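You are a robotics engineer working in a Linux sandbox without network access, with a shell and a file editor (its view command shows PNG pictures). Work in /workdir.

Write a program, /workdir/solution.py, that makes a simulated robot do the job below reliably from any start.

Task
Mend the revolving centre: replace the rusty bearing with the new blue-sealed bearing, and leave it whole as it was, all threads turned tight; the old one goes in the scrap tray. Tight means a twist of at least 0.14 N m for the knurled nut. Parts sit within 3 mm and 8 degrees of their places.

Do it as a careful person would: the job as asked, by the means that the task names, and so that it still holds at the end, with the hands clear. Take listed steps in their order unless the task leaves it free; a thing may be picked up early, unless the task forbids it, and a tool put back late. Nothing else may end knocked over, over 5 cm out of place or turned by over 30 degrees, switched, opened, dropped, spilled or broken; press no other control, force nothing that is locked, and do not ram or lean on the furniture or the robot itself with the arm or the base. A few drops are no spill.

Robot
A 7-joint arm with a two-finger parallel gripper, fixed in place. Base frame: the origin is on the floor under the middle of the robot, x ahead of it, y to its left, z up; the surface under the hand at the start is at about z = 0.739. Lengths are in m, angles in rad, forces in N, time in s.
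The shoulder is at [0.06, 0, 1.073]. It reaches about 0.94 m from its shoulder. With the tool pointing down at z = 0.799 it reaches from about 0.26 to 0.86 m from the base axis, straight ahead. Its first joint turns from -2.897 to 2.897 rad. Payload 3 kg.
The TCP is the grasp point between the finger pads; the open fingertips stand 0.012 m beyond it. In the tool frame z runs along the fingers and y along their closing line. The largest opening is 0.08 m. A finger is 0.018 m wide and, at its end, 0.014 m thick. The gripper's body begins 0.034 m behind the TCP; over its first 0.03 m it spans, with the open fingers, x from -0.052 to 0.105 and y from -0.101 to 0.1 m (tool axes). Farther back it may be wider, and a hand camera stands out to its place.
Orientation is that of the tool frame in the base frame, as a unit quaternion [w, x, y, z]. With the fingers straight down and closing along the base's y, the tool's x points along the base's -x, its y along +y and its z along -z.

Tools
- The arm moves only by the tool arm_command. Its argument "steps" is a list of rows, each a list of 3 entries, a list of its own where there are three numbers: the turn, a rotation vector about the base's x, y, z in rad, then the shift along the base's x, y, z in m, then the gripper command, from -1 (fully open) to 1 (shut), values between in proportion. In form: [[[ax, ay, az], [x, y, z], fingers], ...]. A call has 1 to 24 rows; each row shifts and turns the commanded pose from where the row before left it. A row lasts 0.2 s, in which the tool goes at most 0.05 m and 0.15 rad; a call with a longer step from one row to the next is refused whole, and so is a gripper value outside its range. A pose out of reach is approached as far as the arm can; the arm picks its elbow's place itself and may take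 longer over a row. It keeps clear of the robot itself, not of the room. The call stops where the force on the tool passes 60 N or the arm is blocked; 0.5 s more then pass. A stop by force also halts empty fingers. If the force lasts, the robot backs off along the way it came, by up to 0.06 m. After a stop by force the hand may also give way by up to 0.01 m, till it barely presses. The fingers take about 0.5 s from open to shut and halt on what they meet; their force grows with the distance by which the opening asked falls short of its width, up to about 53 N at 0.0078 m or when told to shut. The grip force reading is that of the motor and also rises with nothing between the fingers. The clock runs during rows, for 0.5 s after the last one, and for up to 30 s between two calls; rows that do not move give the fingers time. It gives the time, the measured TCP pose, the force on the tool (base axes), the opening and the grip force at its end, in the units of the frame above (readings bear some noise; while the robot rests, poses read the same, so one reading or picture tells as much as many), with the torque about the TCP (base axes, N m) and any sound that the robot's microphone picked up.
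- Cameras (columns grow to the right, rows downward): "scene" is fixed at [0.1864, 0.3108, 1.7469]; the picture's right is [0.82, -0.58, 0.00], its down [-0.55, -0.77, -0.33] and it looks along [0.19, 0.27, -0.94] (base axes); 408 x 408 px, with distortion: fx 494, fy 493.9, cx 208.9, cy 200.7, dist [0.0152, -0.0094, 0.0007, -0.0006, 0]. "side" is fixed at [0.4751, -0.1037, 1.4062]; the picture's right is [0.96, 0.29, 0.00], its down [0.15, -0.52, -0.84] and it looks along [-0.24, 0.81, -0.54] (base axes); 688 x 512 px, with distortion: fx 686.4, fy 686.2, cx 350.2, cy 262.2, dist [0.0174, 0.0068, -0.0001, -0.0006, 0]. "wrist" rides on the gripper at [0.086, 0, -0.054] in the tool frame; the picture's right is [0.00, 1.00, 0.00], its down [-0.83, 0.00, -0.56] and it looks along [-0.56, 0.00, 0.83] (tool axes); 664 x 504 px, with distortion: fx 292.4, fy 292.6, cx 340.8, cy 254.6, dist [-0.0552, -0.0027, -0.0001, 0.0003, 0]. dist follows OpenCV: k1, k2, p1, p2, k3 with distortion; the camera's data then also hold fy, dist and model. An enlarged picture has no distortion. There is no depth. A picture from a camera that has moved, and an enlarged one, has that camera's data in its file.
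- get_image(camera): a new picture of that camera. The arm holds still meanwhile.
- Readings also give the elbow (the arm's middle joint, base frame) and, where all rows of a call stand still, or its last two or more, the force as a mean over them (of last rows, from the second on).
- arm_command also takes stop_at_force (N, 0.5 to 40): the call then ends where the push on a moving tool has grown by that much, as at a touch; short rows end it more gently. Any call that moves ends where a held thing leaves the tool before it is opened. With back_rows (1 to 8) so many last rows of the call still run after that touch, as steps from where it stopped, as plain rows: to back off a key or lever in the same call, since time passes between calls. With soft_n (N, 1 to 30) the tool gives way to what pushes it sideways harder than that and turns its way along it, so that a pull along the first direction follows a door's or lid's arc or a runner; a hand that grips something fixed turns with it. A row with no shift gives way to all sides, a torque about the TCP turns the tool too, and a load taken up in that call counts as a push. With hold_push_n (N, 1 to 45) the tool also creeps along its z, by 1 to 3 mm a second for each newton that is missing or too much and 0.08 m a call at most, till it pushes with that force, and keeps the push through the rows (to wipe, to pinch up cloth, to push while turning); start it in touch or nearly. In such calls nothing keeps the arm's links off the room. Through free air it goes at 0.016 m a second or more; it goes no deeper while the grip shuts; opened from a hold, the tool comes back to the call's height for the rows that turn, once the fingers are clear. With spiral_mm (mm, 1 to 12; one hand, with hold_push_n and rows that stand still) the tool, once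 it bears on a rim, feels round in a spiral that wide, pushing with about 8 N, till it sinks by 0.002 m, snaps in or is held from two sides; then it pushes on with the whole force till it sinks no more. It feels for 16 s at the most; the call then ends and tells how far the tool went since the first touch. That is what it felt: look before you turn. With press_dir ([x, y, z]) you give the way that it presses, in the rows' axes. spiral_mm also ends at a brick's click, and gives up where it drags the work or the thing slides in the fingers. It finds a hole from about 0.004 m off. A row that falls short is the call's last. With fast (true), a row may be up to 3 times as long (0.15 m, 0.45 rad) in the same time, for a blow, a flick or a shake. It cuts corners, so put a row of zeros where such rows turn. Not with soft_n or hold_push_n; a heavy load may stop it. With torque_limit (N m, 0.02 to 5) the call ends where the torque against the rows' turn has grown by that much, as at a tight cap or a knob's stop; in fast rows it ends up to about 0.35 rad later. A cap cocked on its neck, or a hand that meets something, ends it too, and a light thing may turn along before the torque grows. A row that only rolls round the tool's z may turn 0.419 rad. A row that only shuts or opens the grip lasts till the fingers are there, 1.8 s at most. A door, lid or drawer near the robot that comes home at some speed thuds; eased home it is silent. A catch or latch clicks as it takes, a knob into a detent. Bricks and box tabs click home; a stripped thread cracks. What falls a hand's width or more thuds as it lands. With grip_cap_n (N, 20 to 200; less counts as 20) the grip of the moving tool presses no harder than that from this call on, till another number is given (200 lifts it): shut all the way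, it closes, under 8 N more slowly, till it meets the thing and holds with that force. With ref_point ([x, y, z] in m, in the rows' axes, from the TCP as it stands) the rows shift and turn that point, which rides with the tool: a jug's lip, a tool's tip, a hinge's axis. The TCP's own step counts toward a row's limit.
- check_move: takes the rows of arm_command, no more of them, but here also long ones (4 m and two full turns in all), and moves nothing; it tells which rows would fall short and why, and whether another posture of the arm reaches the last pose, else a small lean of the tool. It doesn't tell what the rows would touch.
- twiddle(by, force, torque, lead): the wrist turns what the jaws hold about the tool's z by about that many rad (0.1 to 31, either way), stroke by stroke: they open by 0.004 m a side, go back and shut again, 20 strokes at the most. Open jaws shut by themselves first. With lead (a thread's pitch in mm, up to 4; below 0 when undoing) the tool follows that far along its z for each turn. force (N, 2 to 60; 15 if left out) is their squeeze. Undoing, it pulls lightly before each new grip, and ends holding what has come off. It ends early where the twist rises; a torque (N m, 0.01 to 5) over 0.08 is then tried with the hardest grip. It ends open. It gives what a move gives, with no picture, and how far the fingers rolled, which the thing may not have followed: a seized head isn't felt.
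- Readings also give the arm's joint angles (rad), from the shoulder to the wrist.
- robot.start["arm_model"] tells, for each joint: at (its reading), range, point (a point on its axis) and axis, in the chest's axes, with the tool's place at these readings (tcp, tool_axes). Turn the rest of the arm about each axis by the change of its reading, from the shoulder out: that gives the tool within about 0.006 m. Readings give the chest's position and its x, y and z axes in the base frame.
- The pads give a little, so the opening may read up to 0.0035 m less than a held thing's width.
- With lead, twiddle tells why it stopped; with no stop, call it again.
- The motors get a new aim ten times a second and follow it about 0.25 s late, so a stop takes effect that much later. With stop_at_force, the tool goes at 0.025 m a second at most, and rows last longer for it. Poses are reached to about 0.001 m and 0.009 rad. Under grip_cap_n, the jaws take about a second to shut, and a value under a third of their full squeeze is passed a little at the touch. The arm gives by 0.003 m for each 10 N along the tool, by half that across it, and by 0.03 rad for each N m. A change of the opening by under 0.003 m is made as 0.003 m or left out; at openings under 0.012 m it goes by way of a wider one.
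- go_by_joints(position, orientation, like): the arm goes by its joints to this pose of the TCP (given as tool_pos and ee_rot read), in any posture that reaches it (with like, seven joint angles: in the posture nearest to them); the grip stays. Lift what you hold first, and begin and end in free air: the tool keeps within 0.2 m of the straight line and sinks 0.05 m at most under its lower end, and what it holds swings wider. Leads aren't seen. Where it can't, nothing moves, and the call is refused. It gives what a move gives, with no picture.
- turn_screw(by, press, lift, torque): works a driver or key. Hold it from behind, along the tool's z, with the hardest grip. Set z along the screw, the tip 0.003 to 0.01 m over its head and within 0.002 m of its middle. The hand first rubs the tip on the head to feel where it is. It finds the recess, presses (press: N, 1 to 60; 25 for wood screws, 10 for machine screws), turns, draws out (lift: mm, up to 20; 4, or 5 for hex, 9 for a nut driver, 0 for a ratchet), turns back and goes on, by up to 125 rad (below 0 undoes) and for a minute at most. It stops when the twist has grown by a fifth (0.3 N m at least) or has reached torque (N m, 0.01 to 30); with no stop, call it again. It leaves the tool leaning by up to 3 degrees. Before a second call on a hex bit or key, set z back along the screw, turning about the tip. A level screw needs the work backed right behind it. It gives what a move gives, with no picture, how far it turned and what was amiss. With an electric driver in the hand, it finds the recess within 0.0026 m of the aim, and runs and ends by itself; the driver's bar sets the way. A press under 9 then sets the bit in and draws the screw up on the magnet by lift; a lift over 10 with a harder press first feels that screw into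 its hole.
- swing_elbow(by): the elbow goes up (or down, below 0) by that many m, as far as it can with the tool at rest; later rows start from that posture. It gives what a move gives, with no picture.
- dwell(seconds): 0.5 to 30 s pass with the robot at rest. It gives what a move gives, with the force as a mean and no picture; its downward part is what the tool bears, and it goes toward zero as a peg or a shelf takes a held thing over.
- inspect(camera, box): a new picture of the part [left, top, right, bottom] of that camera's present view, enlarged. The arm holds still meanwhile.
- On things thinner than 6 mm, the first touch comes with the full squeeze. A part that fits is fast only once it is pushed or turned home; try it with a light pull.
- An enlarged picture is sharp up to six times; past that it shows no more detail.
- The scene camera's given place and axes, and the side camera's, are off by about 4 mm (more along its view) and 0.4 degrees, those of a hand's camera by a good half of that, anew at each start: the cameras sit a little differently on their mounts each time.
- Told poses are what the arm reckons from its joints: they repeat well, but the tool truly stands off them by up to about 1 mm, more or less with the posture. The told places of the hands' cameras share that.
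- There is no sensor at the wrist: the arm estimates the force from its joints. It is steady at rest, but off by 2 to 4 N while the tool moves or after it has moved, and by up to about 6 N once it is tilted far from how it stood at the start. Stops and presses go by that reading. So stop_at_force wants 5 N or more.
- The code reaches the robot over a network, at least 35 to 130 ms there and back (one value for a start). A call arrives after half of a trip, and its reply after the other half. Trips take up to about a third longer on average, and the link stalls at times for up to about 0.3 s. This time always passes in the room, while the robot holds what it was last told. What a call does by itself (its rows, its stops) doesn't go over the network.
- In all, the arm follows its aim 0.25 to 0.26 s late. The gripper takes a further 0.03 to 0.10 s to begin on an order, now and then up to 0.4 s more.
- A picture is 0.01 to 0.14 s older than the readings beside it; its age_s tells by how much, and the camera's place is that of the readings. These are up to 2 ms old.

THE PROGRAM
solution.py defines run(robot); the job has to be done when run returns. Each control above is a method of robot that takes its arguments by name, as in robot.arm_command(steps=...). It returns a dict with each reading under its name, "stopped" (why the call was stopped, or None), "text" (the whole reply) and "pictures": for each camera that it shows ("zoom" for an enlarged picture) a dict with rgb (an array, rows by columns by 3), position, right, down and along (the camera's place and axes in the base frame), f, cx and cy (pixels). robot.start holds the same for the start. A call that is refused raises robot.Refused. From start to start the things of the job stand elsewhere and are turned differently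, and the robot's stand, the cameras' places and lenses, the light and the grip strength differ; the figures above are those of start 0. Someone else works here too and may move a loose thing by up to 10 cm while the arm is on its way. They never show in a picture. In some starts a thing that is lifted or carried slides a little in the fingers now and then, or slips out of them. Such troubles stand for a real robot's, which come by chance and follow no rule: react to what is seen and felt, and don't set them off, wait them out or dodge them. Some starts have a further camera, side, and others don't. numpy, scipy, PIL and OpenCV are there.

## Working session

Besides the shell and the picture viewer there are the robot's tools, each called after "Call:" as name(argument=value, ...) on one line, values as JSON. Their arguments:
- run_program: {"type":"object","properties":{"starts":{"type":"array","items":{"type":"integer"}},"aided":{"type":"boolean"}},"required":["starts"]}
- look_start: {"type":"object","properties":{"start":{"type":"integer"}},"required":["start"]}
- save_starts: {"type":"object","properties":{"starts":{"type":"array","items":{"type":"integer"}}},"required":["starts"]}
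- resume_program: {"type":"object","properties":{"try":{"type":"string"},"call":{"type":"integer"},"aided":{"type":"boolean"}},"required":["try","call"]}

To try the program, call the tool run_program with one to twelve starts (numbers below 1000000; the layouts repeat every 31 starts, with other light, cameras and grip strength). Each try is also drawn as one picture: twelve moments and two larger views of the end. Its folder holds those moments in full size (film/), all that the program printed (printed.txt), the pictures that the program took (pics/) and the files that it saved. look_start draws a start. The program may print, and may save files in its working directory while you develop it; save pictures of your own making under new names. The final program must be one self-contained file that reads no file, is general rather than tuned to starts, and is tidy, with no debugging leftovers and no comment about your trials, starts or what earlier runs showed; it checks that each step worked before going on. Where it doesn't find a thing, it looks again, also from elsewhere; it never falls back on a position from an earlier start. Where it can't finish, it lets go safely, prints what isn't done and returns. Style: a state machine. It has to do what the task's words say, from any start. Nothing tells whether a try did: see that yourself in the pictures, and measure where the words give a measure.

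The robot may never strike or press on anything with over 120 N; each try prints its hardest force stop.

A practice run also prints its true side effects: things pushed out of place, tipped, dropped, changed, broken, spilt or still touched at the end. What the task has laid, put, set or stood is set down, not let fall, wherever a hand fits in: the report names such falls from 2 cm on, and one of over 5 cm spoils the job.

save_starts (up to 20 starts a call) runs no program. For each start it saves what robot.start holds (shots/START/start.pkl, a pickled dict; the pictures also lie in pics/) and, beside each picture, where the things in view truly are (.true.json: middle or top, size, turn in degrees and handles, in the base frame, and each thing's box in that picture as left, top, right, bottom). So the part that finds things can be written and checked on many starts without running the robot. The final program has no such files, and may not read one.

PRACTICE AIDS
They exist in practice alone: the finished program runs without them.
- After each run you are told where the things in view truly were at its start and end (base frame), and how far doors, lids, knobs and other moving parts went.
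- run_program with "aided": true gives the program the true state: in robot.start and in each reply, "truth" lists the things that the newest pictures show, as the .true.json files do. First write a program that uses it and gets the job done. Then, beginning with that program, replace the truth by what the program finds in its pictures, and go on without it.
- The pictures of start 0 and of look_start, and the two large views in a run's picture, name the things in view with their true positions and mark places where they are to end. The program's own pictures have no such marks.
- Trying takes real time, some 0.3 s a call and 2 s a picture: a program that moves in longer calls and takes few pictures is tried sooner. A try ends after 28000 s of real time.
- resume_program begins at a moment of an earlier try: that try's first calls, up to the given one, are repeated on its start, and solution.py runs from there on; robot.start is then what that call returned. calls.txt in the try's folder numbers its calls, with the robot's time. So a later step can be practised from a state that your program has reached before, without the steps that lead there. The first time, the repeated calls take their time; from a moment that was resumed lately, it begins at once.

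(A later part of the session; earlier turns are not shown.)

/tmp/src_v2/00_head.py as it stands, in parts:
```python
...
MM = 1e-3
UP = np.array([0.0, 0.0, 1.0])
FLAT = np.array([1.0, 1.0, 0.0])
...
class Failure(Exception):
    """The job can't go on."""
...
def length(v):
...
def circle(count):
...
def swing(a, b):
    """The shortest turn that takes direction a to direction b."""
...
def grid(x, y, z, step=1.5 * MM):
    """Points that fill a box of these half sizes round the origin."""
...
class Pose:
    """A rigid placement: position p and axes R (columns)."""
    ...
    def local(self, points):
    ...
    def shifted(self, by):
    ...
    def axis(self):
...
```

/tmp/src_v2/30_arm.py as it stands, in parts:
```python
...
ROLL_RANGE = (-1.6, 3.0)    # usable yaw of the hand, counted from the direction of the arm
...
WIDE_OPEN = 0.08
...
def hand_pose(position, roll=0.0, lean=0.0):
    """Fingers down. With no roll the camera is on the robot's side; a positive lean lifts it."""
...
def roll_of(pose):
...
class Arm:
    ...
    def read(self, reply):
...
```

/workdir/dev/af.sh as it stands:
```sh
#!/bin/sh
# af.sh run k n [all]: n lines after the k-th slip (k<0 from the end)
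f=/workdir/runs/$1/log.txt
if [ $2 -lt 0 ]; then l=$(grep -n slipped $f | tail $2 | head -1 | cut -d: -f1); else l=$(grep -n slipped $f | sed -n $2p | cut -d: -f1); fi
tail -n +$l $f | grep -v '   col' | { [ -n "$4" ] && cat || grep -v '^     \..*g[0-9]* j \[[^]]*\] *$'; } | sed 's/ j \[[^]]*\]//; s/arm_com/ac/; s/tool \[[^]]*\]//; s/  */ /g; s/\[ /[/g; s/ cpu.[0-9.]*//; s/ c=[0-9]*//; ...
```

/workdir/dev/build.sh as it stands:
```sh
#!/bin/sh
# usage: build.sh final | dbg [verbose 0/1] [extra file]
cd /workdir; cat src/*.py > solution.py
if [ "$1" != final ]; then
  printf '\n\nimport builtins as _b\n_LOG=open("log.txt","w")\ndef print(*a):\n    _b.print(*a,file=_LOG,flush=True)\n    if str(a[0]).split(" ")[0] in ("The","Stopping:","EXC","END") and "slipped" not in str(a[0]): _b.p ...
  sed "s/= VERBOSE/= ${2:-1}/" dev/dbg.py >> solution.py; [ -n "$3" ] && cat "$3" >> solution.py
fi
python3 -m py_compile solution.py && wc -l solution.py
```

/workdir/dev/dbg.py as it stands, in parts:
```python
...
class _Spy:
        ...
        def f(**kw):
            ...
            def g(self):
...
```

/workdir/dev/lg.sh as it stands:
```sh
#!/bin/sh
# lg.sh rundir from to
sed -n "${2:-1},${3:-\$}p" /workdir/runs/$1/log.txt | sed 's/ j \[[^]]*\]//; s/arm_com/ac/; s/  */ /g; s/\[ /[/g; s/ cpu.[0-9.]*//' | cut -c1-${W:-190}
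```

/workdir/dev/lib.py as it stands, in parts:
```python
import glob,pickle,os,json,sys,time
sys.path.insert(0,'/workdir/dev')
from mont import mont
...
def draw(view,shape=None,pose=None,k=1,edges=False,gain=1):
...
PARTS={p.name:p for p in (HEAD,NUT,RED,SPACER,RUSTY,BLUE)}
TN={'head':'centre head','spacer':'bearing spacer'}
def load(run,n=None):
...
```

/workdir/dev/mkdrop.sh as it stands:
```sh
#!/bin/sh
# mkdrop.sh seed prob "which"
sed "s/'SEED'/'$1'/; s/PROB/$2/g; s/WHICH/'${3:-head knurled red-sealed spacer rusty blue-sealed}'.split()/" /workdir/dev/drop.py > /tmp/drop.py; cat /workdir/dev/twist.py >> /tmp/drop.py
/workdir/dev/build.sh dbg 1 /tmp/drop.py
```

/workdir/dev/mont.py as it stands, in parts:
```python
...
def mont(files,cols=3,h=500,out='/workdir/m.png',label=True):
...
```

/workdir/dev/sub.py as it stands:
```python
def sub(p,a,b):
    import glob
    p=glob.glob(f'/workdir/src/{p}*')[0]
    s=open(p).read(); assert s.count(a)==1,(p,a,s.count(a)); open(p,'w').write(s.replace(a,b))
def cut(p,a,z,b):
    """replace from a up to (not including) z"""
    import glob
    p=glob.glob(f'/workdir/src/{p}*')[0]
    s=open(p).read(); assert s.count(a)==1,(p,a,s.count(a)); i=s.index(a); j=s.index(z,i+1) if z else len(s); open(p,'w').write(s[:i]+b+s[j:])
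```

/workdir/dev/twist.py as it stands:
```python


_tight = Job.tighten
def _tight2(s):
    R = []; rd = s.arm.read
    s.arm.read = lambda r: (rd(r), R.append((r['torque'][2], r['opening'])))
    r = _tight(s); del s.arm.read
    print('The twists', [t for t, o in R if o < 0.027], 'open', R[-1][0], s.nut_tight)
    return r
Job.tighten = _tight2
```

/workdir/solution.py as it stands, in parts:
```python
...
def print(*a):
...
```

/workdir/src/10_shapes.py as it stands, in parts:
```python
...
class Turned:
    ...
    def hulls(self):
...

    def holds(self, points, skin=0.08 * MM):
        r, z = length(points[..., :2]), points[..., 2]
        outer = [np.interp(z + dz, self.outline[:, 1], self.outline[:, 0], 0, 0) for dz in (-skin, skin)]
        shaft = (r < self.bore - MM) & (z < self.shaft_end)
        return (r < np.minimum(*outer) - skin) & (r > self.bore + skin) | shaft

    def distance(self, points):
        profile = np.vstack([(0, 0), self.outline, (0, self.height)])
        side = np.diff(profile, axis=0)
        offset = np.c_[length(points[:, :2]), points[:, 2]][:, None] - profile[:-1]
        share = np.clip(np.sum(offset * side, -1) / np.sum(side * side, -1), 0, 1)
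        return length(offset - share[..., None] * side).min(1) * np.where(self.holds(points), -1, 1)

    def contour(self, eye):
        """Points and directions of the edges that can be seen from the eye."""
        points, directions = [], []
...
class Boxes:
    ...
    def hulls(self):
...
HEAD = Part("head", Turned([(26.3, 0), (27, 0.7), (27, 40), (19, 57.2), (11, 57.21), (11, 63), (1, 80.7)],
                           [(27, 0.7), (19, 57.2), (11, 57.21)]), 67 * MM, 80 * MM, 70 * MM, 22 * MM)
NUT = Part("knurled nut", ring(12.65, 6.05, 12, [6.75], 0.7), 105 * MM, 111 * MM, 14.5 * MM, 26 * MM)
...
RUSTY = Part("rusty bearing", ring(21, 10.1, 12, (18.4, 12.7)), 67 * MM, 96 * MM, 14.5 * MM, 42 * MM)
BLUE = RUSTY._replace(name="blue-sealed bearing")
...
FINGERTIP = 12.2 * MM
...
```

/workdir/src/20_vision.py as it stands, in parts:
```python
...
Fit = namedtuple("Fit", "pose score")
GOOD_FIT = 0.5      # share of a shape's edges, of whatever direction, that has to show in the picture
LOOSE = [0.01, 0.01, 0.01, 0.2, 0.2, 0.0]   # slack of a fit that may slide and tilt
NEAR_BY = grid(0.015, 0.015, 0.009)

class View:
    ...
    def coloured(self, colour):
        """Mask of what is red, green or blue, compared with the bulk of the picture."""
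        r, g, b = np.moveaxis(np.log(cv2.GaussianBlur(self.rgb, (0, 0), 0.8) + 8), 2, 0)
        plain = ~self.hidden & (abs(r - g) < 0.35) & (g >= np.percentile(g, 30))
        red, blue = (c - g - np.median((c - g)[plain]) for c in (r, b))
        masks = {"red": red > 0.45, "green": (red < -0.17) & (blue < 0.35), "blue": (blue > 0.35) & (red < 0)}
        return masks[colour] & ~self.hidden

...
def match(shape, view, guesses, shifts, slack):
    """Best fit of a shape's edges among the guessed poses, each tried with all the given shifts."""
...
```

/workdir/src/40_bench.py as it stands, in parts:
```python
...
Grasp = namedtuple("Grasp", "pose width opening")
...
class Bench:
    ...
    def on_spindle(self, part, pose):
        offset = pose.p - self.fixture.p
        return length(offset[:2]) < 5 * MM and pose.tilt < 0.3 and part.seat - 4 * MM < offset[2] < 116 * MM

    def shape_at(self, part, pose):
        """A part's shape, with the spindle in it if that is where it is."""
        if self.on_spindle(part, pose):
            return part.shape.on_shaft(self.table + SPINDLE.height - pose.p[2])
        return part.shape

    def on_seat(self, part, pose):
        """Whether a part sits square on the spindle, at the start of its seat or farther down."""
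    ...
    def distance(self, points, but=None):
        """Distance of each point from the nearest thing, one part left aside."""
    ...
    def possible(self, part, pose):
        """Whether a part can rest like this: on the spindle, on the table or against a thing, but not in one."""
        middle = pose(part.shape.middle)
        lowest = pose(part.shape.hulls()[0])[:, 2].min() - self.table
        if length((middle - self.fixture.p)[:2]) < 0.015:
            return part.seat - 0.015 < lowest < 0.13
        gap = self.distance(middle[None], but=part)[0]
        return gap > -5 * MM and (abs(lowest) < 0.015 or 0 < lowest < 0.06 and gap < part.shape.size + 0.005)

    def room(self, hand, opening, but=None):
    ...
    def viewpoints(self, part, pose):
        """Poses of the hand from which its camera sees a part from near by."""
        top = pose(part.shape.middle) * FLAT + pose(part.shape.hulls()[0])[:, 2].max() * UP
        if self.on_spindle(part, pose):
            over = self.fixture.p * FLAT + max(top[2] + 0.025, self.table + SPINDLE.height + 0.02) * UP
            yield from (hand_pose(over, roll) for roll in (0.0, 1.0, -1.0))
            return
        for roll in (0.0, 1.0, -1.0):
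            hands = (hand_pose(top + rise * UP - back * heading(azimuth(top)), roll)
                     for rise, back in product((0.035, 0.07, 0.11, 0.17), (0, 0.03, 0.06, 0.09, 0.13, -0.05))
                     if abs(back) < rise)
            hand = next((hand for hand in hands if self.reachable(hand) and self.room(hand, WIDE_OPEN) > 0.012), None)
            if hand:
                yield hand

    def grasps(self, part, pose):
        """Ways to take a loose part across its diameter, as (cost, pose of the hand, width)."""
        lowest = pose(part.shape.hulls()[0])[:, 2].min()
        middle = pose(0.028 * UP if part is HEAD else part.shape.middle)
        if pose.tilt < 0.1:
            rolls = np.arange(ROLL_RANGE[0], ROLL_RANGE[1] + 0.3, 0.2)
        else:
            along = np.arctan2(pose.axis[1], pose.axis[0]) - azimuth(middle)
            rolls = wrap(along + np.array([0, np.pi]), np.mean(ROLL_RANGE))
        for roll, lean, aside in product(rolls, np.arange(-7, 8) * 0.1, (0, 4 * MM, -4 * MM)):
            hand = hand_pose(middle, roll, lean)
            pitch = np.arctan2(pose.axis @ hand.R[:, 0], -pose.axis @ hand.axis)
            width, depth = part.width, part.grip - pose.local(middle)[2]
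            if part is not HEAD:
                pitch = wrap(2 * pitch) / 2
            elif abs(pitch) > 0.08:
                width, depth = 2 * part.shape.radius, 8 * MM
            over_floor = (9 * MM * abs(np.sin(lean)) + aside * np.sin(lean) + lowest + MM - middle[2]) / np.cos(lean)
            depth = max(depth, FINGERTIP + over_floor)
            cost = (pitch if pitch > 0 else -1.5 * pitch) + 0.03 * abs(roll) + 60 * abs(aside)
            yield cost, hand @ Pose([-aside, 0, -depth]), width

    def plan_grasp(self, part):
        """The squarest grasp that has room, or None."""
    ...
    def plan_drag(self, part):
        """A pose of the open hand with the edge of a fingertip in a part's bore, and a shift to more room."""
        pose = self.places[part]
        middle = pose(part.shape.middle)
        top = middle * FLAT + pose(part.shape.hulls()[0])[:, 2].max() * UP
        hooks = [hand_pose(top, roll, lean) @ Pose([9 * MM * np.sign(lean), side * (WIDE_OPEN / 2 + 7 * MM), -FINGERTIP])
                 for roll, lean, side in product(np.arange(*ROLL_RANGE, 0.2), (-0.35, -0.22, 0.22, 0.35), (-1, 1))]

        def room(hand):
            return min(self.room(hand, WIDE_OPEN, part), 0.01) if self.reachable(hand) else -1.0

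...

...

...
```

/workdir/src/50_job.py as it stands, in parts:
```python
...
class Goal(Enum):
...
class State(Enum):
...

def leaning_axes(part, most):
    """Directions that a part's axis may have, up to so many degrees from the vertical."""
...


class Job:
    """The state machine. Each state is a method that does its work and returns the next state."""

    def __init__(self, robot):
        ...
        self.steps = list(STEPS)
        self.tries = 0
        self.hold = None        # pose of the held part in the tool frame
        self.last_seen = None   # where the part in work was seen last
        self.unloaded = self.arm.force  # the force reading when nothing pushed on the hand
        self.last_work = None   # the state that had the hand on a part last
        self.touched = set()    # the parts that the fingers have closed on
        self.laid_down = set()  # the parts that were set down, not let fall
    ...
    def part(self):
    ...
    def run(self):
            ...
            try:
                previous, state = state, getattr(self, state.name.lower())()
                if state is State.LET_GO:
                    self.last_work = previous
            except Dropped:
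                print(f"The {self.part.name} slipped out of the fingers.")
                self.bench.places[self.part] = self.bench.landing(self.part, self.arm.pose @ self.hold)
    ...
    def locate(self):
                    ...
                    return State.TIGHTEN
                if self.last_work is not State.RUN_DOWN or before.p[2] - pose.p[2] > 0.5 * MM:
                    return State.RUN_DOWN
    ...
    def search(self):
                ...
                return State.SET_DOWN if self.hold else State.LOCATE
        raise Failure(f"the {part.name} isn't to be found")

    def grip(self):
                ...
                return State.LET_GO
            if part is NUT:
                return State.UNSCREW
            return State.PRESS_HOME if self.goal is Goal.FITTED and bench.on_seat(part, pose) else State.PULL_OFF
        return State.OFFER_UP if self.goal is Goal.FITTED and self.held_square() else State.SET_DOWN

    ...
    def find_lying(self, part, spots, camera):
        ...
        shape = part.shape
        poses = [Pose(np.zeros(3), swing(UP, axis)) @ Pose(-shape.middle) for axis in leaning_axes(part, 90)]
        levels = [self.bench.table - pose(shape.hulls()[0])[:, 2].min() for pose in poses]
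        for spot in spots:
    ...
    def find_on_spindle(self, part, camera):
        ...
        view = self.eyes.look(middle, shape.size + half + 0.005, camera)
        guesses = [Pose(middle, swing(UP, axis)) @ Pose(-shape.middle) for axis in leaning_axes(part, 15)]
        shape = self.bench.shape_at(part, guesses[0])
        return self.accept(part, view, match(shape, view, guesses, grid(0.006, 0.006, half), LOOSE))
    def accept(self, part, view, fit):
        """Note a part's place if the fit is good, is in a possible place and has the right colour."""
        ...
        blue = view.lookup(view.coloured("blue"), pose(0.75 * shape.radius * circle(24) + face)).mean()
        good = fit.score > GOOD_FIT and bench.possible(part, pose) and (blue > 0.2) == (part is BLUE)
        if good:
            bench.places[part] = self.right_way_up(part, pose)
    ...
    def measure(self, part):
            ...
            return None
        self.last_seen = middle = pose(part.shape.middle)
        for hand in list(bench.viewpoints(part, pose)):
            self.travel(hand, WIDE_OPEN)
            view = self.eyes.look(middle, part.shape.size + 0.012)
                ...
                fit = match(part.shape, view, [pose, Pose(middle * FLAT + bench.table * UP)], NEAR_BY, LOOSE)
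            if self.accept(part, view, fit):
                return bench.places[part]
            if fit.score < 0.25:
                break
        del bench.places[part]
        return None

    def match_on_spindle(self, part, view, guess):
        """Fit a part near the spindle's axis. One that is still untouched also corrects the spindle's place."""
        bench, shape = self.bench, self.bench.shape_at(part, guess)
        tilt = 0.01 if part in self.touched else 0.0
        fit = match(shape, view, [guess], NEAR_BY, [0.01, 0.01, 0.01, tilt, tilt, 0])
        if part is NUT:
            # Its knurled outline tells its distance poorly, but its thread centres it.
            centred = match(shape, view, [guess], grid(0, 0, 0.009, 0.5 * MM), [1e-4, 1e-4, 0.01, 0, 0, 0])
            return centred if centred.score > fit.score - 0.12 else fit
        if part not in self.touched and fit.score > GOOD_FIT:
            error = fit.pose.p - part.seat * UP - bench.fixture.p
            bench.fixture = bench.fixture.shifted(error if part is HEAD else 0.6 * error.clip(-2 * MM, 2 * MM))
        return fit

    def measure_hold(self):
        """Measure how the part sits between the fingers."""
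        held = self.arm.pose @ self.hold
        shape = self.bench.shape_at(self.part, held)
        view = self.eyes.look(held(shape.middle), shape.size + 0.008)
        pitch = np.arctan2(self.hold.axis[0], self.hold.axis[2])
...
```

```bash
cd /workdir && tail -30 runs/030_start6/log.txt | cut -c1-220; cat runs/030_start6/printed.txt | head; df -h /workdir | tail -1; du -sh runs
```

```text
   fit v1265 find_lying 0.30 mid [-34.1  28.8  35.5] tilt 89.6 tool [-231.1   37.1  282.7] true [-32.2 -50.5  11.3] tilt 164 @2060 cpu 1.1
   fit v1266 find_lying 0.30 mid [-38.9  33.4  28.5] tilt 87.8 tool [-238.    38.2  289.5] true [-32.2 -50.5  11.3] tilt 164 @2060 cpu 1.2
   fit v1267 find_lying 0.32 mid [-41.8  -7.3  19.4] tilt 89.5 tool [-206.1   64.5  299. ] true [-32.2 -50.5  11.3] tilt 164 @2060 cpu 1.1
   fit v1268 find_lying 0.61 mid [-34.8 -50.7  11.1] tilt 15.3 tool [-168.3   76.9  313.3] true [-32.2 -50.5  11.3] tilt 164 @2060 cpu 1.2
LOCATE t=2060 c=1532 cpu=1378 rusty bearing SCRAPPED true [-32.2 -50.5  11.3] tilt 164 @2060
     . 1533 arm_com 10 t2088.7 [-34.8 -51.2  99.6] lag [-0.   0.5  0.4] F [ 0.6 -1.5  0.8] Tz 0.03 o80.0 g0 j [ 1.2  0.7 -0.1  1.6  0.1  0.8 -0. ] 
     . 1534 arm_com 2 t2089.7 [-34.9 -51.   92. ] lag [0.1 0.3 0.2] F [1.3 0.1 1.8] Tz 0.07 o80.0 g0 j [ 1.2  0.7 -0.1  1.6  0.1  0.8 -0. ] 
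   fit v1269 measure 0.36 mid [-33.4 -50.6  11.9] tilt 16.7 tool [-2.9 -1.5 85.6] true [-32.2 -50.5  11.3] tilt 164 @2090 cpu 0.4
     . 1536 arm_com 10 t2093.0 [-46.7 -79.   91.9] lag [0.1 0.7 0.3] F [1.1 0.1 0.1] Tz 0.00 o80.0 g0 j [ 1.1  0.7  0.1  1.8 -0.1  0.7 -0.9] 
   fit v1270 measure 0.48 mid [-33.2 -50.2  10.5] tilt 15.1 tool [-16.7 -28.9  87. ] true [-32.2 -50.5  11.3] tilt 164 @2093 cpu 0.3
     . 1538 arm_com 17 t2097.6 [-46.6 -78.8  57.8] lag [ 0.   0.5 -0.6] F [-0.4  0.4  1.5] Tz 0.12 o80.0 g0 j [ 1.4  0.8 -0.3  1.7  0.3  0.7  0.8] 
   fit v1271 measure 0.31 mid [-33.4 -50.2  12. ] tilt 15.2 tool [-19.1  26.9  51.6] true [-32.2 -50.5  11.3] tilt 164 @2098 cpu 0.4
SEARCH t=2098 c=1539 cpu=1380 rusty bearing SCRAPPED true [-32.2 -50.5  11.3] tilt 164 @2098
Stopping: too many tries with the rusty bearing
GIVE_UP t=2098 c=1539 cpu=1380 rusty bearing SCRAPPED true [-32.2 -50.5  11.3] tilt 164 @2098
     . 1540 arm_com 10 t2101.1 [ -34.  -211.6  320.1] lag [ 0.3  0.8 -0.8] F [ 0.4 -1.2  0.1] Tz -0.10 o80.0 g0 j [ 1.3  0.  -0.2  2.1 -0.   1.   0. ] 
     . 1541 go_by_j 0 t2102.4 [ -33.3 -210.6  318.8] lag [-0.4 -0.2  0.5] F [ 0.3 -1.1 -0.3] Tz -0.08 o80.0 g0 j [ 1.3  0.  -0.2  2.1 -0.   1.   0. ] 
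Not done: lay in the scrap tray the rusty bearing.
Not done: fit the blue-sealed bearing.
Not done: fit the spacer.
Not done: fit the red-sealed bearing.
Not done: fit the knurled nut.
Not done: fit the head.
END t=2102 left 7 fixture [366.2 688.5 738.7]
   head true [-241.2  -38.5   40.3] tilt 0 @2102
   knurled nut true [ -0.2   0.5 126.3] tilt 0 @170
   red-sealed bearing true [ 140.8 -158.5    5.3] tilt 0 @1914
   spacer true [  47.8 -247.5    8.3] tilt 0 @2025
   blue-sealed bearing true [140.8  -9.5   6.3] tilt 0 @2102
   rusty bearing true [-32.2 -50.5  11.3] tilt 164 @2102
numpy/_core/fromnumeric.py:3860: RuntimeWarning: Mean of empty slice.
  return _methods._mean(a, axis=axis, dtype=dtype,
numpy/_core/_methods.py:144: RuntimeWarning: invalid value encountered in divide
  ret = ret.dtype.type(ret / rcount)
Stopping: too many tries with the rusty bearing
END t=2102 left 7 fixture [366.2 688.5 738.7]
/dev/vda        252G  5.8G   76G   8% /
4.2G	runs
```

```bash
cd /workdir && W=200 dev/af.sh 030_start28 1 45 all | grep -v 'lying 0.[0-4]'; echo; W=200 dev/af.sh 030_start7 -1 40 all | grep -v 'lying 0.[0-4]'
```

```text
The head slipped out of the fingers.
LET_GO t=40 head PARKED true [-91.5 -32.6 24.2] tilt 113
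 . 34 ac 1 t41.0 [-160.5 19.9 187.5] lag [0. 0.1 0.7] F [0.3 -0.5 0.1] Tz -0.08 o39.4 g0 
 . 35 ac 2 t42.0 [-160.1 19.6 212.6] lag [-0.4 0.4 0.6] F [0.3 -1.2 -1.2] Tz -0.09 o39.4 g0 
LOCATE t=42 head PARKED true [-91.5 -32.6 24.2] tilt 113
 . 36 ac 5 t43.6 [-160.5 19.5 115.3] lag [0.1 0.6 0.4] F [1.2 -1.1 0.6] Tz -0.02 o79.4 g0 
 fit v13 measure 0.00 mid [-163.1 2.9 31.1] tilt 3.9 true [-91.5 -32.6 24.2] tilt 113
SEARCH t=44 head PARKED true [-91.5 -32.6 24.2] tilt 113
 . 38 ac 9 t46.7 [-82.8 -155.2 324.6] lag [-0.1 0.7 0.6] F [0.9 0. -0.4] Tz -0.03 o79.4 g0 
 . 39 go_by_j 0 t47.6 [-83.1 -154.9 325.4] lag [0.2 0.4 -0.2] F [1.6 0. 0.1] Tz -0.12 o79.4 g0 
 fit v15 on_spindle 0.30 mid [1.8 3.3 92.9] tilt 2.6 true [-91.5 -32.6 24.2] tilt 113
 fit v38 lying 0.82 mid [-43.6 -92.8 5.6] tilt 0.5 true [-91.5 -32.6 24.2] tilt 113
 . 65 go_by_j 0 t106.3 [-248.5 -12.3 325.4] lag [165.4 -142.6 0. ] F [1.9 -0.8 0.4] Tz -0.03 o79.4 g0 
 fit v40 on_spindle 0.21 mid [11. 9.9 89.9] tilt 19.2 true [-91.5 -32.6 24.2] tilt 113

The head slipped out of the fingers.
LET_GO t=565 head FITTED true [-82.8 89.3 26.9] tilt 89
 . 399 ac 1 t565.9 [-80.2 34.9 191.4] lag [-0.9 0.4 -0.2] F [0.8 -0.8 0.5] Tz -0.02 o39.2 g0 
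 . 400 ac 2 t566.9 [-80.5 35.2 215.7] lag [-0.6 0.1 0.5] F [0.9 -0.8 -1.5] Tz 0.21 o39.2 g0 
LOCATE t=567 head FITTED true [-82.8 89.3 26.9] tilt 90
 . 401 ac 5 t568.5 [-80.5 35.4 115.4] lag [-0.2 0.3 0.3] F [0.4 1.4 -1.3] Tz 0.07 o80.0 g0 
 fit v64 measure 0.06 mid [-82.5 22.1 46.6] tilt 5.6 true [-82.8 89.3 26.9] tilt 90
SEARCH t=568 head FITTED true [-82.8 89.3 26.9] tilt 90
 . 403 ac 8 t571.3 [-81.3 -139.8 311.3] lag [-0.4 0.5 0.6] F [0.7 1. -1. ] Tz -0.06 o80.0 g0 
 . 404 go_by_j 0 t572.3 [-81.5 -139.3 311.7] lag [-0.2 0. 0.2] F [0.5 0.4 0.1] Tz 0.01 o80.0 g0 
 fit v66 on_spindle 0.18 mid [6.3 7.5 90.8] tilt 6.0 true [-82.8 89.3 26.9] tilt 90
 fit v67 lying 0.78 mid [-83.8 89.3 25.6] tilt 89.5 true [-82.8 89.3 26.9] tilt 90
 fit v68 lying 0.88 mid [-117.1 -123.4 12.2] tilt 0.6 true [-82.8 89.3 26.9] tilt 90
LOCATE t=572 head FITTED true [-82.8 89.3 26.9] tilt 90
 . 409 ac 9 t580.2 [-84.3 89.5 122.6] lag [0.5 -0.2 0.1] F [1. -0.9 -1.3] Tz 0.12 o80.0 g0 
 fit v69 measure 0.75 mid [-83.5 89.2 26.6] tilt 89.4 true [-82.8 89.3 26.9] tilt 90
GRIP t=580 head FITTED true [-82.8 89.3 26.9] tilt 90
 . 411 ac 23 t586.3 [-96.4 82.6 57.7] lag [1.1 0.9 -1. ] F [0.7 -0.4 0.6] Tz 0.12 o70.0 g0 
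 . 412 ac 1 t587.0 [-95.3 84. 56.8] lag [0.8 0.1 -0.9] F [0.3 -1.6 0.1] Tz 0.11 o70.0 g0 
 . 413 ac 1 t587.8 [-95.7 83.2 57.1] lag [0.4 -0. -0.5] F [-0.8 0.1 1.2] Tz 0.18 o70.0 g0 
 . 414 ac 1 t588.6 [-95.2 83.8 57. ] lag [0.2 -0.1 -0.6] F [0.2 -1.9 1.4] Tz 0.19 o70.0 g0 
 . 415 ac 5 t590.1 [-95.5 84.3 35.1] lag [0.2 -0.8 -0.4] F [-0.3 -0.7 0.8] Tz 0.16 o70.0 g0 
 . 416 ac 1 t591.6 [-95.2 83.8 35. ] lag [-0.1 -0.3 -0.3] F [0.5 -0.7 -0.3] Tz 0.13 o53.6 g65 
 fit v70 measure_hold 0.64 mid [-83.4 89.3 27.3] tilt 89.9 true [-82.8 89.3 26.9] tilt 90
SET_DOWN t=592 head FITTED true [-82.8 89.3 26.9] tilt 90
 . 418 ac 11 t595.0 [-132. 94.3 51.6] lag [0.1 -0.7 0.6] F [0.7 0.8 -4.9] Tz 0.02 o53.6 g65 
 fit v71 measure_hold 0.73 mid [-120.1 100. 59. ] tilt 29.2 true [-119.8 100.3 58.9] tilt 29
 . 420 ac 5 t597.3 [-132. 94.3 40.1] lag [0.1 -0.7 -1.2] F [2.1 -0.1 -1.6] Tz 0.22 o53.6 g65 stopped in row 5: TOUCH
LET_GO t=597 head FITTED true [-119.8 100.3 47.9] tilt 29
 . 421 ac 2 t598.2 [-132. 94.3 40.1] lag [0. 0. 0.] F [2.1 -0.2 -1. ] Tz 0.21 o53.6 g65 
 . 422 ac 1 t599.2 [-131.9 94.4 40.3] lag [-0.1 -0.1 -0.2] F [0.6 -0.4 2.6] Tz 0.22 o63.6 g0 
 . 423 ac 2 t600.2 [-132.1 94. 64.8] lag [0.1 0.3 0.3] F [0.4 -0.5 1.4] Tz 0.08 o63.6 g0 
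LOCATE t=600 head FITTED true [-140.8 89.3 39.9] tilt 0
 . 424 ac 24 t605.9 [-123.4 98.8 111.4] lag [1.2 0.7 0.6] F [0.2 -1.3 -0.8] Tz 0.21 o79.6 g0 
 . 425 ac 7 t607.9 [-121.5 100. 117.4] lag [1.4 0.7 1.3] F [1.5 -0.9 -0.6] Tz 0.03 o79.6 g0 
 fit v72 measure 0.21 mid [-128.5 112.1 47.1] tilt 2.7 true [-140.8 89.3 39.9] tilt 0
SEARCH t=608 head FITTED true [-140.8 89.3 39.9] tilt 0
 . 427 ac 9 t610.9 [-82.5 -140.4 310.6] lag [0.8 1.1 1.3] F [0. -0.7 -0.7] Tz 0.16 o79.6 g0 
 . 428 go_by_j 0 t612.3 [-81.6 -140. 311.7] lag [-0.1 0.7 0.2] F [0.4 0.9 0.3] Tz 0.10 o79.6 g0 
 fit v74 on_spindle 0.21 mid [-0.2 -4.9 105.7] tilt 12.5 true [-140.8 89.3 39.9] tilt 0
```

```bash
cd /workdir && grep -n -v '^     \.\|   col\|lying 0.[0-4]' runs/030_start28/log.txt | sed 's/tool \[[^]]*\]//; s/  */ /g' | cut -c1-170 | tail -60; W=200 dev/lg.sh 030_start28 | grep -n -B14 -A3 slipped | tail -22
```

```text
1:SURVEY t=0 c=0 cpu=1 head PARKED 
4: fit v1 calibrate 0.87 mid [ 516.1 311.2 1054.6] tilt 0.0 cpu 0.2
8: fit v3 find_fixture 0.80 mid [577.9 492.4 841. ] tilt 0.0 cpu 0.4
18: fit v9 find_lying 0.81 mid [-43.8 -93.7 5.3] tilt 0.6 true [ 0.1 -1.4 106.4] tilt 0 @5 cpu 1.4
20:LOCATE t=17 c=15 cpu=11 head PARKED true [ 0.1 -1.4 106.4] tilt 0 @17
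22: fit v11 match_on_spindle 0.84 mid [ -0.4 -0.8 106.6] tilt 0.0 true [ 0.1 -1.4 106.4] tilt 0 @20 cpu 0.2
23:GRIP t=20 c=17 cpu=11 head PARKED true [ 0.5 -0.6 107.2] tilt 0 @20
31: fit v12 measure_hold 0.79 mid [ 0.2 0. 107.3] tilt 0.0 true [ 0.5 -0.6 107.2] tilt 0 @27 cpu 0.3
32:PULL_OFF t=27 c=25 cpu=12 head PARKED true [ 0.5 -0.6 107.2] tilt 0 @27
40:SET_DOWN t=38 c=32 cpu=12 head PARKED true [ 0.5 0.4 167.2] tilt 0 @38
42:The head slipped out of the fingers.
43:LET_GO t=40 c=33 cpu=12 head PARKED true [-91.5 -32.6 24.2] tilt 113 @40
46:LOCATE t=42 c=35 cpu=12 head PARKED true [-91.5 -32.6 24.2] tilt 113 @42
48: fit v13 measure 0.00 mid [-163.1 2.9 31.1] tilt 3.9 true [-91.5 -32.6 24.2] tilt 113 @44 cpu 0.4
49:SEARCH t=44 c=37 cpu=13 head PARKED true [-91.5 -32.6 24.2] tilt 113 @44
55: fit v15 find_on_spindle 0.30 mid [ 1.8 3.3 92.9] tilt 2.6 true [-91.5 -32.6 24.2] tilt 113 @48 cpu 0.7
78: fit v38 find_lying 0.82 mid [-43.6 -92.8 5.6] tilt 0.5 true [-91.5 -32.6 24.2] tilt 113 @48 cpu 1.5
83: fit v40 find_on_spindle 0.21 mid [11. 9.9 89.9] tilt 19.2 true [-91.5 -32.6 24.2] tilt 113 @106 cpu 0.6
106: fit v63 find_on_spindle 0.39 mid [ 3.4 2.7 85.5] tilt 1.0 tool true [-91.5 -32.6 24.2] tilt 113 @161 cpu 0.6
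130: fit v84 find_on_spindle 0.15 mid [ -0.4 -9.6 131.5] tilt 15.4 true [-91.5 -32.6 24.2] tilt 113 @205 cpu 0.7
156: fit v107 find_on_spindle 0.29 mid [-0.3 8.5 90.2] tilt 10.0 true [-91.5 -32.6 24.2] tilt 113 @258 cpu 0.6
157: fit v108 find_lying 0.74 mid [-92.7 -31.4 26.9] tilt 66.7 true [-91.5 -32.6 24.2] tilt 113 @258 cpu 2.1
158:LOCATE t=258 c=138 cpu=210 head PARKED true [-91.5 -32.6 24.2] tilt 113 @258
160: fit v109 measure 0.70 mid [-91.6 -31.9 24.5] tilt 66.5 true [-91.5 -32.6 24.2] tilt 113 @265 cpu 0.4
161:GRIP t=265 c=140 cpu=210 head PARKED true [-91.5 -32.6 24.2] tilt 113 @265
170: fit v110 measure_hold 0.77 mid [-91.5 -32. 24. ] tilt 66.8 true [-91.5 -32.6 24.2] tilt 113 @278 cpu 0.4
171:SET_DOWN t=278 c=149 cpu=213 head PARKED true [-91.5 -32.6 24.2] tilt 113 @278
173:The head slipped out of the fingers.
174:LET_GO t=281 c=150 cpu=213 head PARKED true [-163.5 21.4 29.2] tilt 114 @281
177:LOCATE t=283 c=152 cpu=213 head PARKED true [-161.5 12.4 24.2] tilt 113 @283
179: fit v111 measure 0.10 mid [-168.4 64.8 18.9] tilt 5.9 true [-161.5 12.4 24.2] tilt 113 @287 cpu 0.3
180:SEARCH t=287 c=154 cpu=213 head PARKED true [-161.5 12.4 24.2] tilt 113 @287
186: fit v113 find_on_spindle 0.28 mid [ 2.3 4.1 92. ] tilt 2.9 true [-161.5 12.4 24.2] tilt 113 @291 cpu 0.6
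211: fit v138 find_lying 0.82 mid [-43.4 -92.8 5.5] tilt 0.5 true [-161.5 12.4 24.2] tilt 113 @291 cpu 1.4
216: fit v140 find_on_spindle 0.19 mid [ -9.7 -1.7 111. ] tilt 3.7 true [-161.5 12.4 24.2] tilt 113 @348 cpu 0.5
240: fit v164 find_on_spindle 0.38 mid [ 3.2 2.4 86.1] tilt 1.0 tool true [-161.5 12.4 24.2] tilt 113 @401 cpu 0.5
263: fit v184 find_on_spindle 0.15 mid [ -5.4 -0.7 117.7] tilt 15.5 true [-161.5 12.4 24.2] tilt 113 @440 cpu 0.5
289: fit v207 find_on_spindle 0.28 mid [-0.2 7.3 90.7] tilt 11.7 true [-161.5 12.4 24.2] tilt 113 @489 cpu 0.5
318: fit v233 find_on_spindle 0.28 mid [ 5.9 -2. 89.2] tilt 3.7 true [-161.5 12.4 24.2] tilt 113 @547 cpu 0.7
342:Stopping: the head isn't to be found
343:GIVE_UP t=547 c=306 cpu=495 head PARKED true [-161.5 12.4 24.2] tilt 113 @547
345:Not done: take off the head.
346:Not done: take off the knurled nut.
347:Not done: take off the red-sealed bearing.
348:Not done: take off the spacer.
349:Not done: lay in the scrap tray the rusty bearing.
350:Not done: fit the blue-sealed bearing.
351:Not done: fit the spacer.
352:Not done: fit the red-sealed bearing.
353:Not done: fit the knurled nut.
354:Not done: fit the head.
355:END t=602 left 11 fixture [577.5 491.6 732.8]
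356: head true [-161.5 12.4 24.2] tilt 113 @602
357: knurled nut true [ 0.5 -0.6 112.2] tilt 0 @602
358: red-sealed bearing true [ 0.5 -0.6 100.2] tilt 0 @602
359: spacer true [ 0.5 -0.6 87.2] tilt 0 @602
360: blue-sealed bearing true [-43.5 -94.6 6.2] tilt 0 @602
361: rusty bearing true [ 0.5 -0.6 73.2] tilt 0 @602
43-LET_GO t=40 c=33 head PARKED true [-91.5 -32.6 24.2] tilt 113 @40
44- . 34 ac 1 t41.0 [-160.5 19.9 187.5] lag [0. 0.1 0.7] F [0.3 -0.5 0.1] Tz -0.08 o39.4 g0 
45- . 35 ac 2 t42.0 [-160.1 19.6 212.6] lag [-0.4 0.4 0.6] F [0.3 -1.2 -1.2] Tz -0.09 o39.4 g0 
--
159- . 139 ac 10 t264.7 [-92.6 -31.1 102.8] lag [-0. -0.3 -0.6] F [0.9 0.2 0.2] Tz 0.07 o79.4 g0 
160- fit v109 measure 0.70 mid [-91.6 -31.9 24.5] tilt 66.5 tool [-17. 31.8 62. ] true [-91.5 -32.6 24.2] tilt 113 @265
161-GRIP t=265 c=140 head PARKED true [-91.5 -32.6 24.2] tilt 113 @265
162- . 141 ac 15 t270.4 [-98.9 -12.8 71.4] lag [0.4 -0.8 -0.4] F [-0.4 -0.1 0.7] Tz 0.09 o70.4 g0 
163- . 142 ac 4 t271.8 [-99.5 -13.5 55.6] lag [1. -0.1 -0.6] F [0.7 0.8 2.7] Tz 0.16 o70.4 g0 
164- . 143 ac 1 t272.5 [-98.8 -12.5 54.9] lag [1. -1.2 -0.3] F [0.5 0.6 0. ] Tz 0.11 o70.4 g0 
165- . 144 ac 1 t273.3 [-98.1 -14.4 55.1] lag [-0.2 0. 0. ] F [0.4 0.5 -0.1] Tz 0.00 o70.4 g0 
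166- . 145 ac 1 t274.1 [-98.4 -14.2 55.1] lag [-0.4 1.2 -0.1] F [0.1 0.1 0.1] Tz 0.04 o70.4 g0 
167- . 146 ac 1 t274.8 [-98.3 -12.2 56. ] lag [-0.3 -1. -1. ] F [-0.9 0.4 -0.5] Tz 0.08 o70.4 g0 
168- . 147 ac 5 t276.4 [-98.7 -12.8 33. ] lag [0.2 -0.8 0. ] F [0.1 0.7 2.1] Tz 0.08 o70.4 g0 
169- . 148 ac 1 t277.9 [-98.7 -12.7 33.1] lag [0.2 -0.9 -0.1] F [0.2 1.2 2.6] Tz 0.09 o53.8 g30 
170- fit v110 measure_hold 0.77 mid [-91.5 -32. 24. ] tilt 66.8 tool [-7.8 -0. -15.6] true [-91.5 -32.6 24.2] tilt 113 @278
171-SET_DOWN t=278 c=149 head PARKED true [-91.5 -32.6 24.2] tilt 113 @278
172- . 150 ac 9 t280.6 [-170.8 41.7 101.3] lag [0.6 -1.5 -1.3] F [-0.4 0.4 -0.2] Tz 0.12 o0.0 g23 stopped in row 9: the held thing left the tool; the commanded pose is now the measured one
173:The head slipped out of the fingers.
174-LET_GO t=281 c=150 head PARKED true [-163.5 21.4 29.2] tilt 114 @281
175- . 151 ac 1 t281.6 [-171. 41.6 101.8] lag [0.2 0.1 -0.5] F [-0.3 0.3 -1.2] Tz 0.01 o32.0 g0 
176- . 152 ac 2 t282.6 [-170.6 41.4 126.3] lag [-0.2 0.3 0. ] F [-0.3 -0.1 0.4] Tz 0.01 o32.0 g0 
```

```bash
cd /workdir && cat > /tmp/ed1.py <<'EOF'
import sys; sys.path.insert(0,'/workdir/dev')
from sub import sub,cut
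# shapes: distance treats the body as solid
sub('10','''    def distance(self, points):
        profile = np.vstack([(0, 0), self.outline, (0, self.height)])
        side = np.diff(profile, axis=0)
        offset = np.c_[length(points[:, :2]), points[:, 2]][:, None] - profile[:-1]
        share = np.clip(np.sum(offset * side, -1) / np.sum(side * side, -1), 0, 1)
        return length(offset - share[..., None] * side).min(1) * np.where(self.holds(points), -1, 1)
''','''    def distance(self, points):
        """Distance from the outside; the bore counts as filled."""
        r, z = length(points[:, :2]), points[:, 2]
        profile = np.vstack([(0, 0), self.outline, (0, self.height)])
        side = np.diff(profile, axis=0)
        offset = np.c_[r, z][:, None] - profile[:-1]
        share = np.clip(np.sum(offset * side, -1) / np.sum(side * side, -1), 0, 1)
        return length(offset - share[..., None] * side).min(1) * np.where(r < self.radius_at(z), -1, 1)
''')
sub('10','''    def holds(self, points, skin=0.08 * MM):
        r, z = length(points[..., :2]), points[..., 2]
        outer = [np.interp(z + dz, self.outline[:, 1], self.outline[:, 0], 0, 0) for dz in (-skin, skin)]
        shaft = (r < self.bore - MM) & (z < self.shaft_end)
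        return (r < np.minimum(*outer) - skin) & (r > self.bore + skin) | shaft
''','''    def radius_at(self, z):
        return np.interp(z, self.outline[:, 1], self.outline[:, 0], 0, 0)

    def holds(self, points, skin=0.08 * MM):
        r, z = length(points[..., :2]), points[..., 2]
        outer = np.minimum(self.radius_at(z - skin), self.radius_at(z + skin))
        shaft = (r < self.bore - MM) & (z < self.shaft_end)
        return (r < outer - skin) & (r > self.bore + skin) | shaft
''')
sub('20','''np.median((c - g)[plain]) for c in (r, b))''','''np.median(np.r_[(c - g)[plain], 0]) for c in (r, b))''')
sub('20','''GOOD_FIT = 0.5      # share of a shape's edges, of whatever direction, that has to show in the picture
''','''GOOD_FIT = 0.5      # share of a shape's edges, of whatever direction, that has to show in the picture
SURE_FIT = 0.65
''')
sub('40','''        return length(offset[:2]) < 5 * MM and pose.tilt < 0.3 and part.seat - 4 * MM < offset[2] < 116 * MM
''','''        return length(offset[:2]) < 9 * MM and pose.tilt < 0.6 and part.seat - 4 * MM < offset[2] < 120 * MM
''')
sub('40','''        gap = self.distance(middle[None], but=part)[0]
        return gap > -5 * MM and (abs(lowest) < 0.015 or 0 < lowest < 0.06 and gap < part.shape.size + 0.005)
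''','''        others = np.array([place(other.shape.middle) for other, place in self.places.items() if other is not part])
        if len(others) and part.shape.distance(pose.local(others)).min() < 0:
            return False
        gap = self.distance(middle[None], but=part)[0]
        return gap > -5 * MM and (abs(lowest) < 0.015 or 0 < lowest < 0.08 and gap < part.shape.size + 0.005)
''')
sub('40','''        if self.on_spindle(part, pose):
            return Grasp(''','''        if self.on_spindle(part, pose) and pose.tilt < 0.1:
            return Grasp(''')
sub('40','''        for roll in (0.0, 1.0, -1.0):
            hands =''','''        for roll in (0.0, 1.0, -1.0, 2.0, 2.9):
            hands =''')
cut('50','def leaning_axes','class Job','''def leaning_poses(part, middle, most):
    """Poses of a part round its middle, with its axis up to so many degrees from the vertical."""
    tilts, count = ((15, 30, 50, 70, 90, 113), 72) if part is HEAD else ((15, 30, 50, 70, 90), 30)
    cones = [np.cos(tilt) * UP + np.sin(tilt) * circle(int(np.sin(tilt) * count) + 2)
             for tilt in np.radians(tilts) if tilt <= np.radians(most)]
    return [Pose(middle, swing(UP, axis)) @ Pose(-part.shape.middle) for axis in np.vstack([UP, *cones])]


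''')
sub('50','''        poses = [Pose(np.zeros(3), swing(UP, axis)) @ Pose(-shape.middle) for axis in leaning_axes(part, 90)]
''','''        poses = leaning_poses(part, np.zeros(3), 180)
''')
sub('50','''        guesses = [Pose(middle, swing(UP, axis)) @ Pose(-shape.middle) for axis in leaning_axes(part, 15)]
''','''        guesses = leaning_poses(part, middle, 30)
''')
sub('50','''            if part is NUT:
                return State.UNSCREW
            return State.PRESS_HOME if self.goal is Goal.FITTED and bench.on_seat(part, pose) else State.PULL_OFF
''','''            if not bench.on_seat(part, pose):
                return State.PULL_OFF
            return State.UNSCREW if part is NUT else State.PRESS_HOME if self.goal is Goal.FITTED else State.PULL_OFF
''')
cut('50','    def match_on_spindle','    def measure_hold','''    def match_on_spindle(self, part, view, guess):
        """Fit a part near the spindle's axis. One that is still untouched also corrects the spindle's place."""
        bench, shape = self.bench, self.bench.shape_at(part, guess)
        tilt = 0.01 if part in self.touched else 0.0
        fit = match(shape, view, [guess], NEAR_BY, [0.01, 0.01, 0.01, tilt, tilt, 0])
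        if part in self.touched and fit.score < SURE_FIT:
            askew = match(shape, view, leaning_poses(part, guess(shape.middle), 30), grid(0.006, 0.006, 0.009), LOOSE)
            if askew.score > fit.score + 0.12 and askew.pose.tilt > 0.05:
                return askew
        if part is NUT:
            # Its knurled outline tells its distance poorly, but its thread centres it.
            centred = match(shape, view, [guess], grid(0, 0, 0.009, 0.5 * MM), [1e-4, 1e-4, 0.01, 0, 0, 0])
            return centred if centred.score > fit.score - 0.12 else fit
        if part not in self.touched and fit.score > GOOD_FIT:
            error = fit.pose.p - part.seat * UP - bench.fixture.p
            bench.fixture = bench.fixture.shifted(error if part is HEAD else 0.6 * error.clip(-2 * MM, 2 * MM))
        return fit

''')
EOF
python3 /tmp/ed1.py && cat > /tmp/t1.py <<'EOF'
exec(open('/workdir/dev/lib.py').read())
class J(Job):
    def __init__(s,v): s.bench=v.bench; s.touched=set(PARTS.values())
for run,ns in (('030_start3',(34,35,36,43)),('030_start8',(71,72,80)),('030_start29',(81,82,83,89,90))):
    for n in ns:
        v=load(run,n); j=J(v); b=v.bench; part=v.part; pose=b.places[part]
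        t=time.time(); f=j.match_on_spindle(part,v,Pose(b.fixture.p*FLAT+pose.p[2]*UP))
        ok=j.accept(part,v,f); g=b.plan_grasp(part)
        print(run,n,part.name,'%.2f'%f.score,(f.pose(part.shape.middle)-b.fixture.p)*1e3,np.degrees(f.pose.tilt).round(1),(np.array(v.T[TN.get(part.name,part.name)]['centre'])-b.fixture.p)*1e3,ok,b.on_spindle(part,b.places[part]), g and (round(roll_of(g.pose),2),round(g.pose.tilt,2),g.opening),'%.1f'%(time.time()-t))
# wedge
v=load('030_start6',1270); b=v.bench; print(b.plan_grasp(RUSTY), b.plan_drag(RUSTY)); print([ (h.p-b.fixture.p)*1e3 for h in b.viewpoints(RUSTY,b.places[RUSTY])])
v=load('030_start6',1268); w=load('030_start6',1269)
mont([draw(v),draw(w)])
EOF
python3 /tmp/t1.py
```

```text
030_start3 34 spacer 0.89 [-0.86  1.66 98.55] 14.0 [-1.35  1.35 97.7 ] True True (np.float64(-0.48), np.float64(0.2), 0.044) 0.5
030_start3 35 spacer 0.89 [-0.74  1.74 98.58] 13.7 [-1.35  1.35 97.7 ] True True (np.float64(-0.48), np.float64(0.2), 0.044) 0.5
030_start3 36 spacer 0.92 [-1.09  1.75 98.82] 14.1 [-1.35  1.35 97.7 ] True True (np.float64(-0.5), np.float64(0.2), 0.044) 0.4
030_start3 43 spacer 0.85 [-0.88  1.51 98.73] 14.1 [-1.35  1.35 97.7 ] True True (np.float64(-0.48), np.float64(0.2), 0.044) 0.4
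030_start8 71 blue-sealed bearing 0.85 [-0.6   0.85 96.4 ] 13.0 [-0.07  0.72 96.73] True True (np.float64(1.31), np.float64(0.2), 0.058) 0.5
030_start8 72 blue-sealed bearing 0.84 [-0.67  0.84 96.44] 13.2 [-0.07  0.72 96.73] True True (np.float64(1.28), np.float64(0.2), 0.058) 0.6
030_start8 80 blue-sealed bearing 0.86 [-0.73  0.88 96.48] 13.1 [-0.07  0.72 96.73] True True (np.float64(1.31), np.float64(0.2), 0.058) 0.5
030_start29 81 red-sealed bearing 0.80 [  0.9    0.83 106.93] 13.0 [  0.01   0.95 106.1 ] True True (np.float64(0.26), np.float64(0.2), 0.048) 0.5
030_start29 82 red-sealed bearing 0.83 [  0.34   0.63 107.17] 13.2 [  0.01   0.95 106.1 ] True True (np.float64(0.25), np.float64(0.2), 0.048) 0.5
030_start29 83 red-sealed bearing 0.75 [  1.     0.25 106.94] 12.9 [  0.01   0.95 106.1 ] True True (np.float64(0.28), np.float64(0.2), 0.048) 0.5
030_start29 89 red-sealed bearing 0.82 [  0.89   0.59 107.07] 13.0 [  0.01   0.95 106.1 ] True True (np.float64(0.25), np.float64(0.2), 0.048) 0.5
030_start29 90 red-sealed bearing 0.85 [  0.19   0.74 107.23] 13.2 [  0.01   0.95 106.1 ] True True (np.float64(0.26), np.float64(0.2), 0.048) 0.5
None (<__main__.Pose object at 0x7f1f47fae8d0>, array([-0.04,  0.04,  0.  ]))
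[array([-34.79, -50.73,  92.18]), array([-46.53, -78.33,  92.18]), array([-46.53, -78.33,  57.18]), array([-46.53, -78.33,  92.18]), array([-34.79, -50.73,  92.18])]
```

View /workdir/m.png

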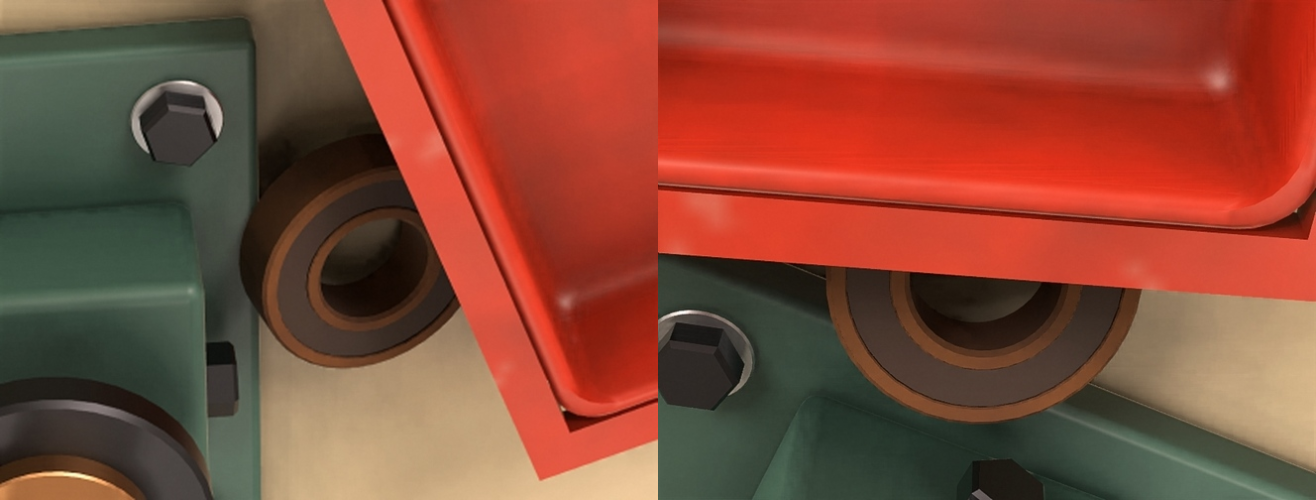

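```bash
cd /workdir && cat > /tmp/ed2.py <<'EOF'
import sys; sys.path.insert(0,'/workdir/dev')
from sub import sub,cut
sub('40','''        top = middle * FLAT + pose(part.shape.hulls()[0])[:, 2].max() * UP
        hooks = [hand_pose(top, roll, lean) @ Pose([9 * MM * np.sign(lean), side * (WIDE_OPEN / 2 + 7 * MM), -FINGERTIP])
                 for roll, lean, side in product(np.arange(*ROLL_RANGE, 0.2), (-0.35, -0.22, 0.22, 0.35), (-1, 1))]
''','''        top = middle + UP / max(2 * np.cos(pose.tilt) / part.shape.height, np.sin(pose.tilt) / part.shape.radius)
        edge = np.array([9 * MM, WIDE_OPEN / 2 + 7 * MM, -FINGERTIP])
        hooks = [hand_pose(top, roll, lean) @ Pose(edge * [np.sign(lean), side, 1])
                 for roll, lean, side in product(np.arange(*ROLL_RANGE, 0.2), (-0.35, -0.22, 0.22, 0.35), (-1, 1))]
''')
sub('40','''2 * part.shape.radius, 8 * MM''','''2 * part.shape.radius, 5 * MM''')
sub('50','''        self.last_seen = None   # where the part in work was seen last
''','''        self.last_seen = None   # where the part in work was seen last
        self.ruled_out = []     # where it has since been looked for in vain, from near by
''')
sub('50','''        raise Failure(f"the {part.name} isn't to be found")
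''','''        if not self.ruled_out:
            raise Failure(f"the {part.name} isn't to be found")
        self.ruled_out = []
        return State.SEARCH
''')
sub('50','''        good = fit.score > GOOD_FIT and bench.possible(part, pose) and (blue > 0.2) == (part is BLUE)
''','''        ruled_out = any(length(other(shape.middle) - pose(shape.middle)) < 0.01 and abs(other.axis @ pose.axis) > 0.98
                        for other in self.ruled_out if part is self.part)
        good = fit.score > GOOD_FIT and bench.possible(part, pose) and (blue > 0.2) == (part is BLUE) and not ruled_out
''')
sub('50','''            if self.accept(part, view, fit):
                return bench.places[part]
            if fit.score < 0.25:
                break
        del bench.places[part]
''','''            if self.accept(part, view, fit):
                self.ruled_out = []
                return bench.places[part]
            if fit.score < 0.25:
                break
        self.ruled_out.append(bench.places.pop(part))
''')
EOF
python3 /tmp/ed2.py && dev/mkdrop.sh a 0.6
```

```text
1544 solution.py
```

```bash
cd /workdir && cat > /tmp/ed3.py <<'EOF'
import sys; sys.path.insert(0,'/workdir/dev')
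from sub import sub,cut
sub('50','''        self.ruled_out = []     # where it has since been looked for in vain, from near by
''','''        self.ruled_out = []     # poses that a search gave for it and a closer look has disproved
''')
sub('50','''        self.last_work = None   # the state that had the hand on a part last
''','')
sub('50','''        self.tries = 0
        self.hold''','''        self.past = []          # the states so far, the present one last
        self.tries = 0
        self.hold''')
sub('50','''            try:
                previous, state = state, getattr(self, state.name.lower())()
                if state is State.LET_GO:
                    self.last_work = previous
''','''            self.past.append(state)
            try:
                state = getattr(self, state.name.lower())()
''')
sub('50','''if self.last_work is not State.RUN_DOWN or''','''if self.past[-3] is not State.RUN_DOWN or''')
sub('50','''            if fit.score < 0.25:
                break
        self.ruled_out.append(bench.places.pop(part))
''','''            if fit.score < 0.25 and not searched:
                break
        del bench.places[part]
        self.ruled_out += [pose] if searched else []
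''')
sub('50','''        self.last_seen = middle = pose(part.shape.middle)
''','''        self.last_seen = middle = pose(part.shape.middle)
        searched = self.past[-2] is State.SEARCH
''')
EOF
python3 /tmp/ed3.py && dev/mkdrop.sh a 0.6; rm -rf runs/01[0-9]_* runs/00[0-9]_*/pics 2>/dev/null
```

```text
1545 solution.py
```

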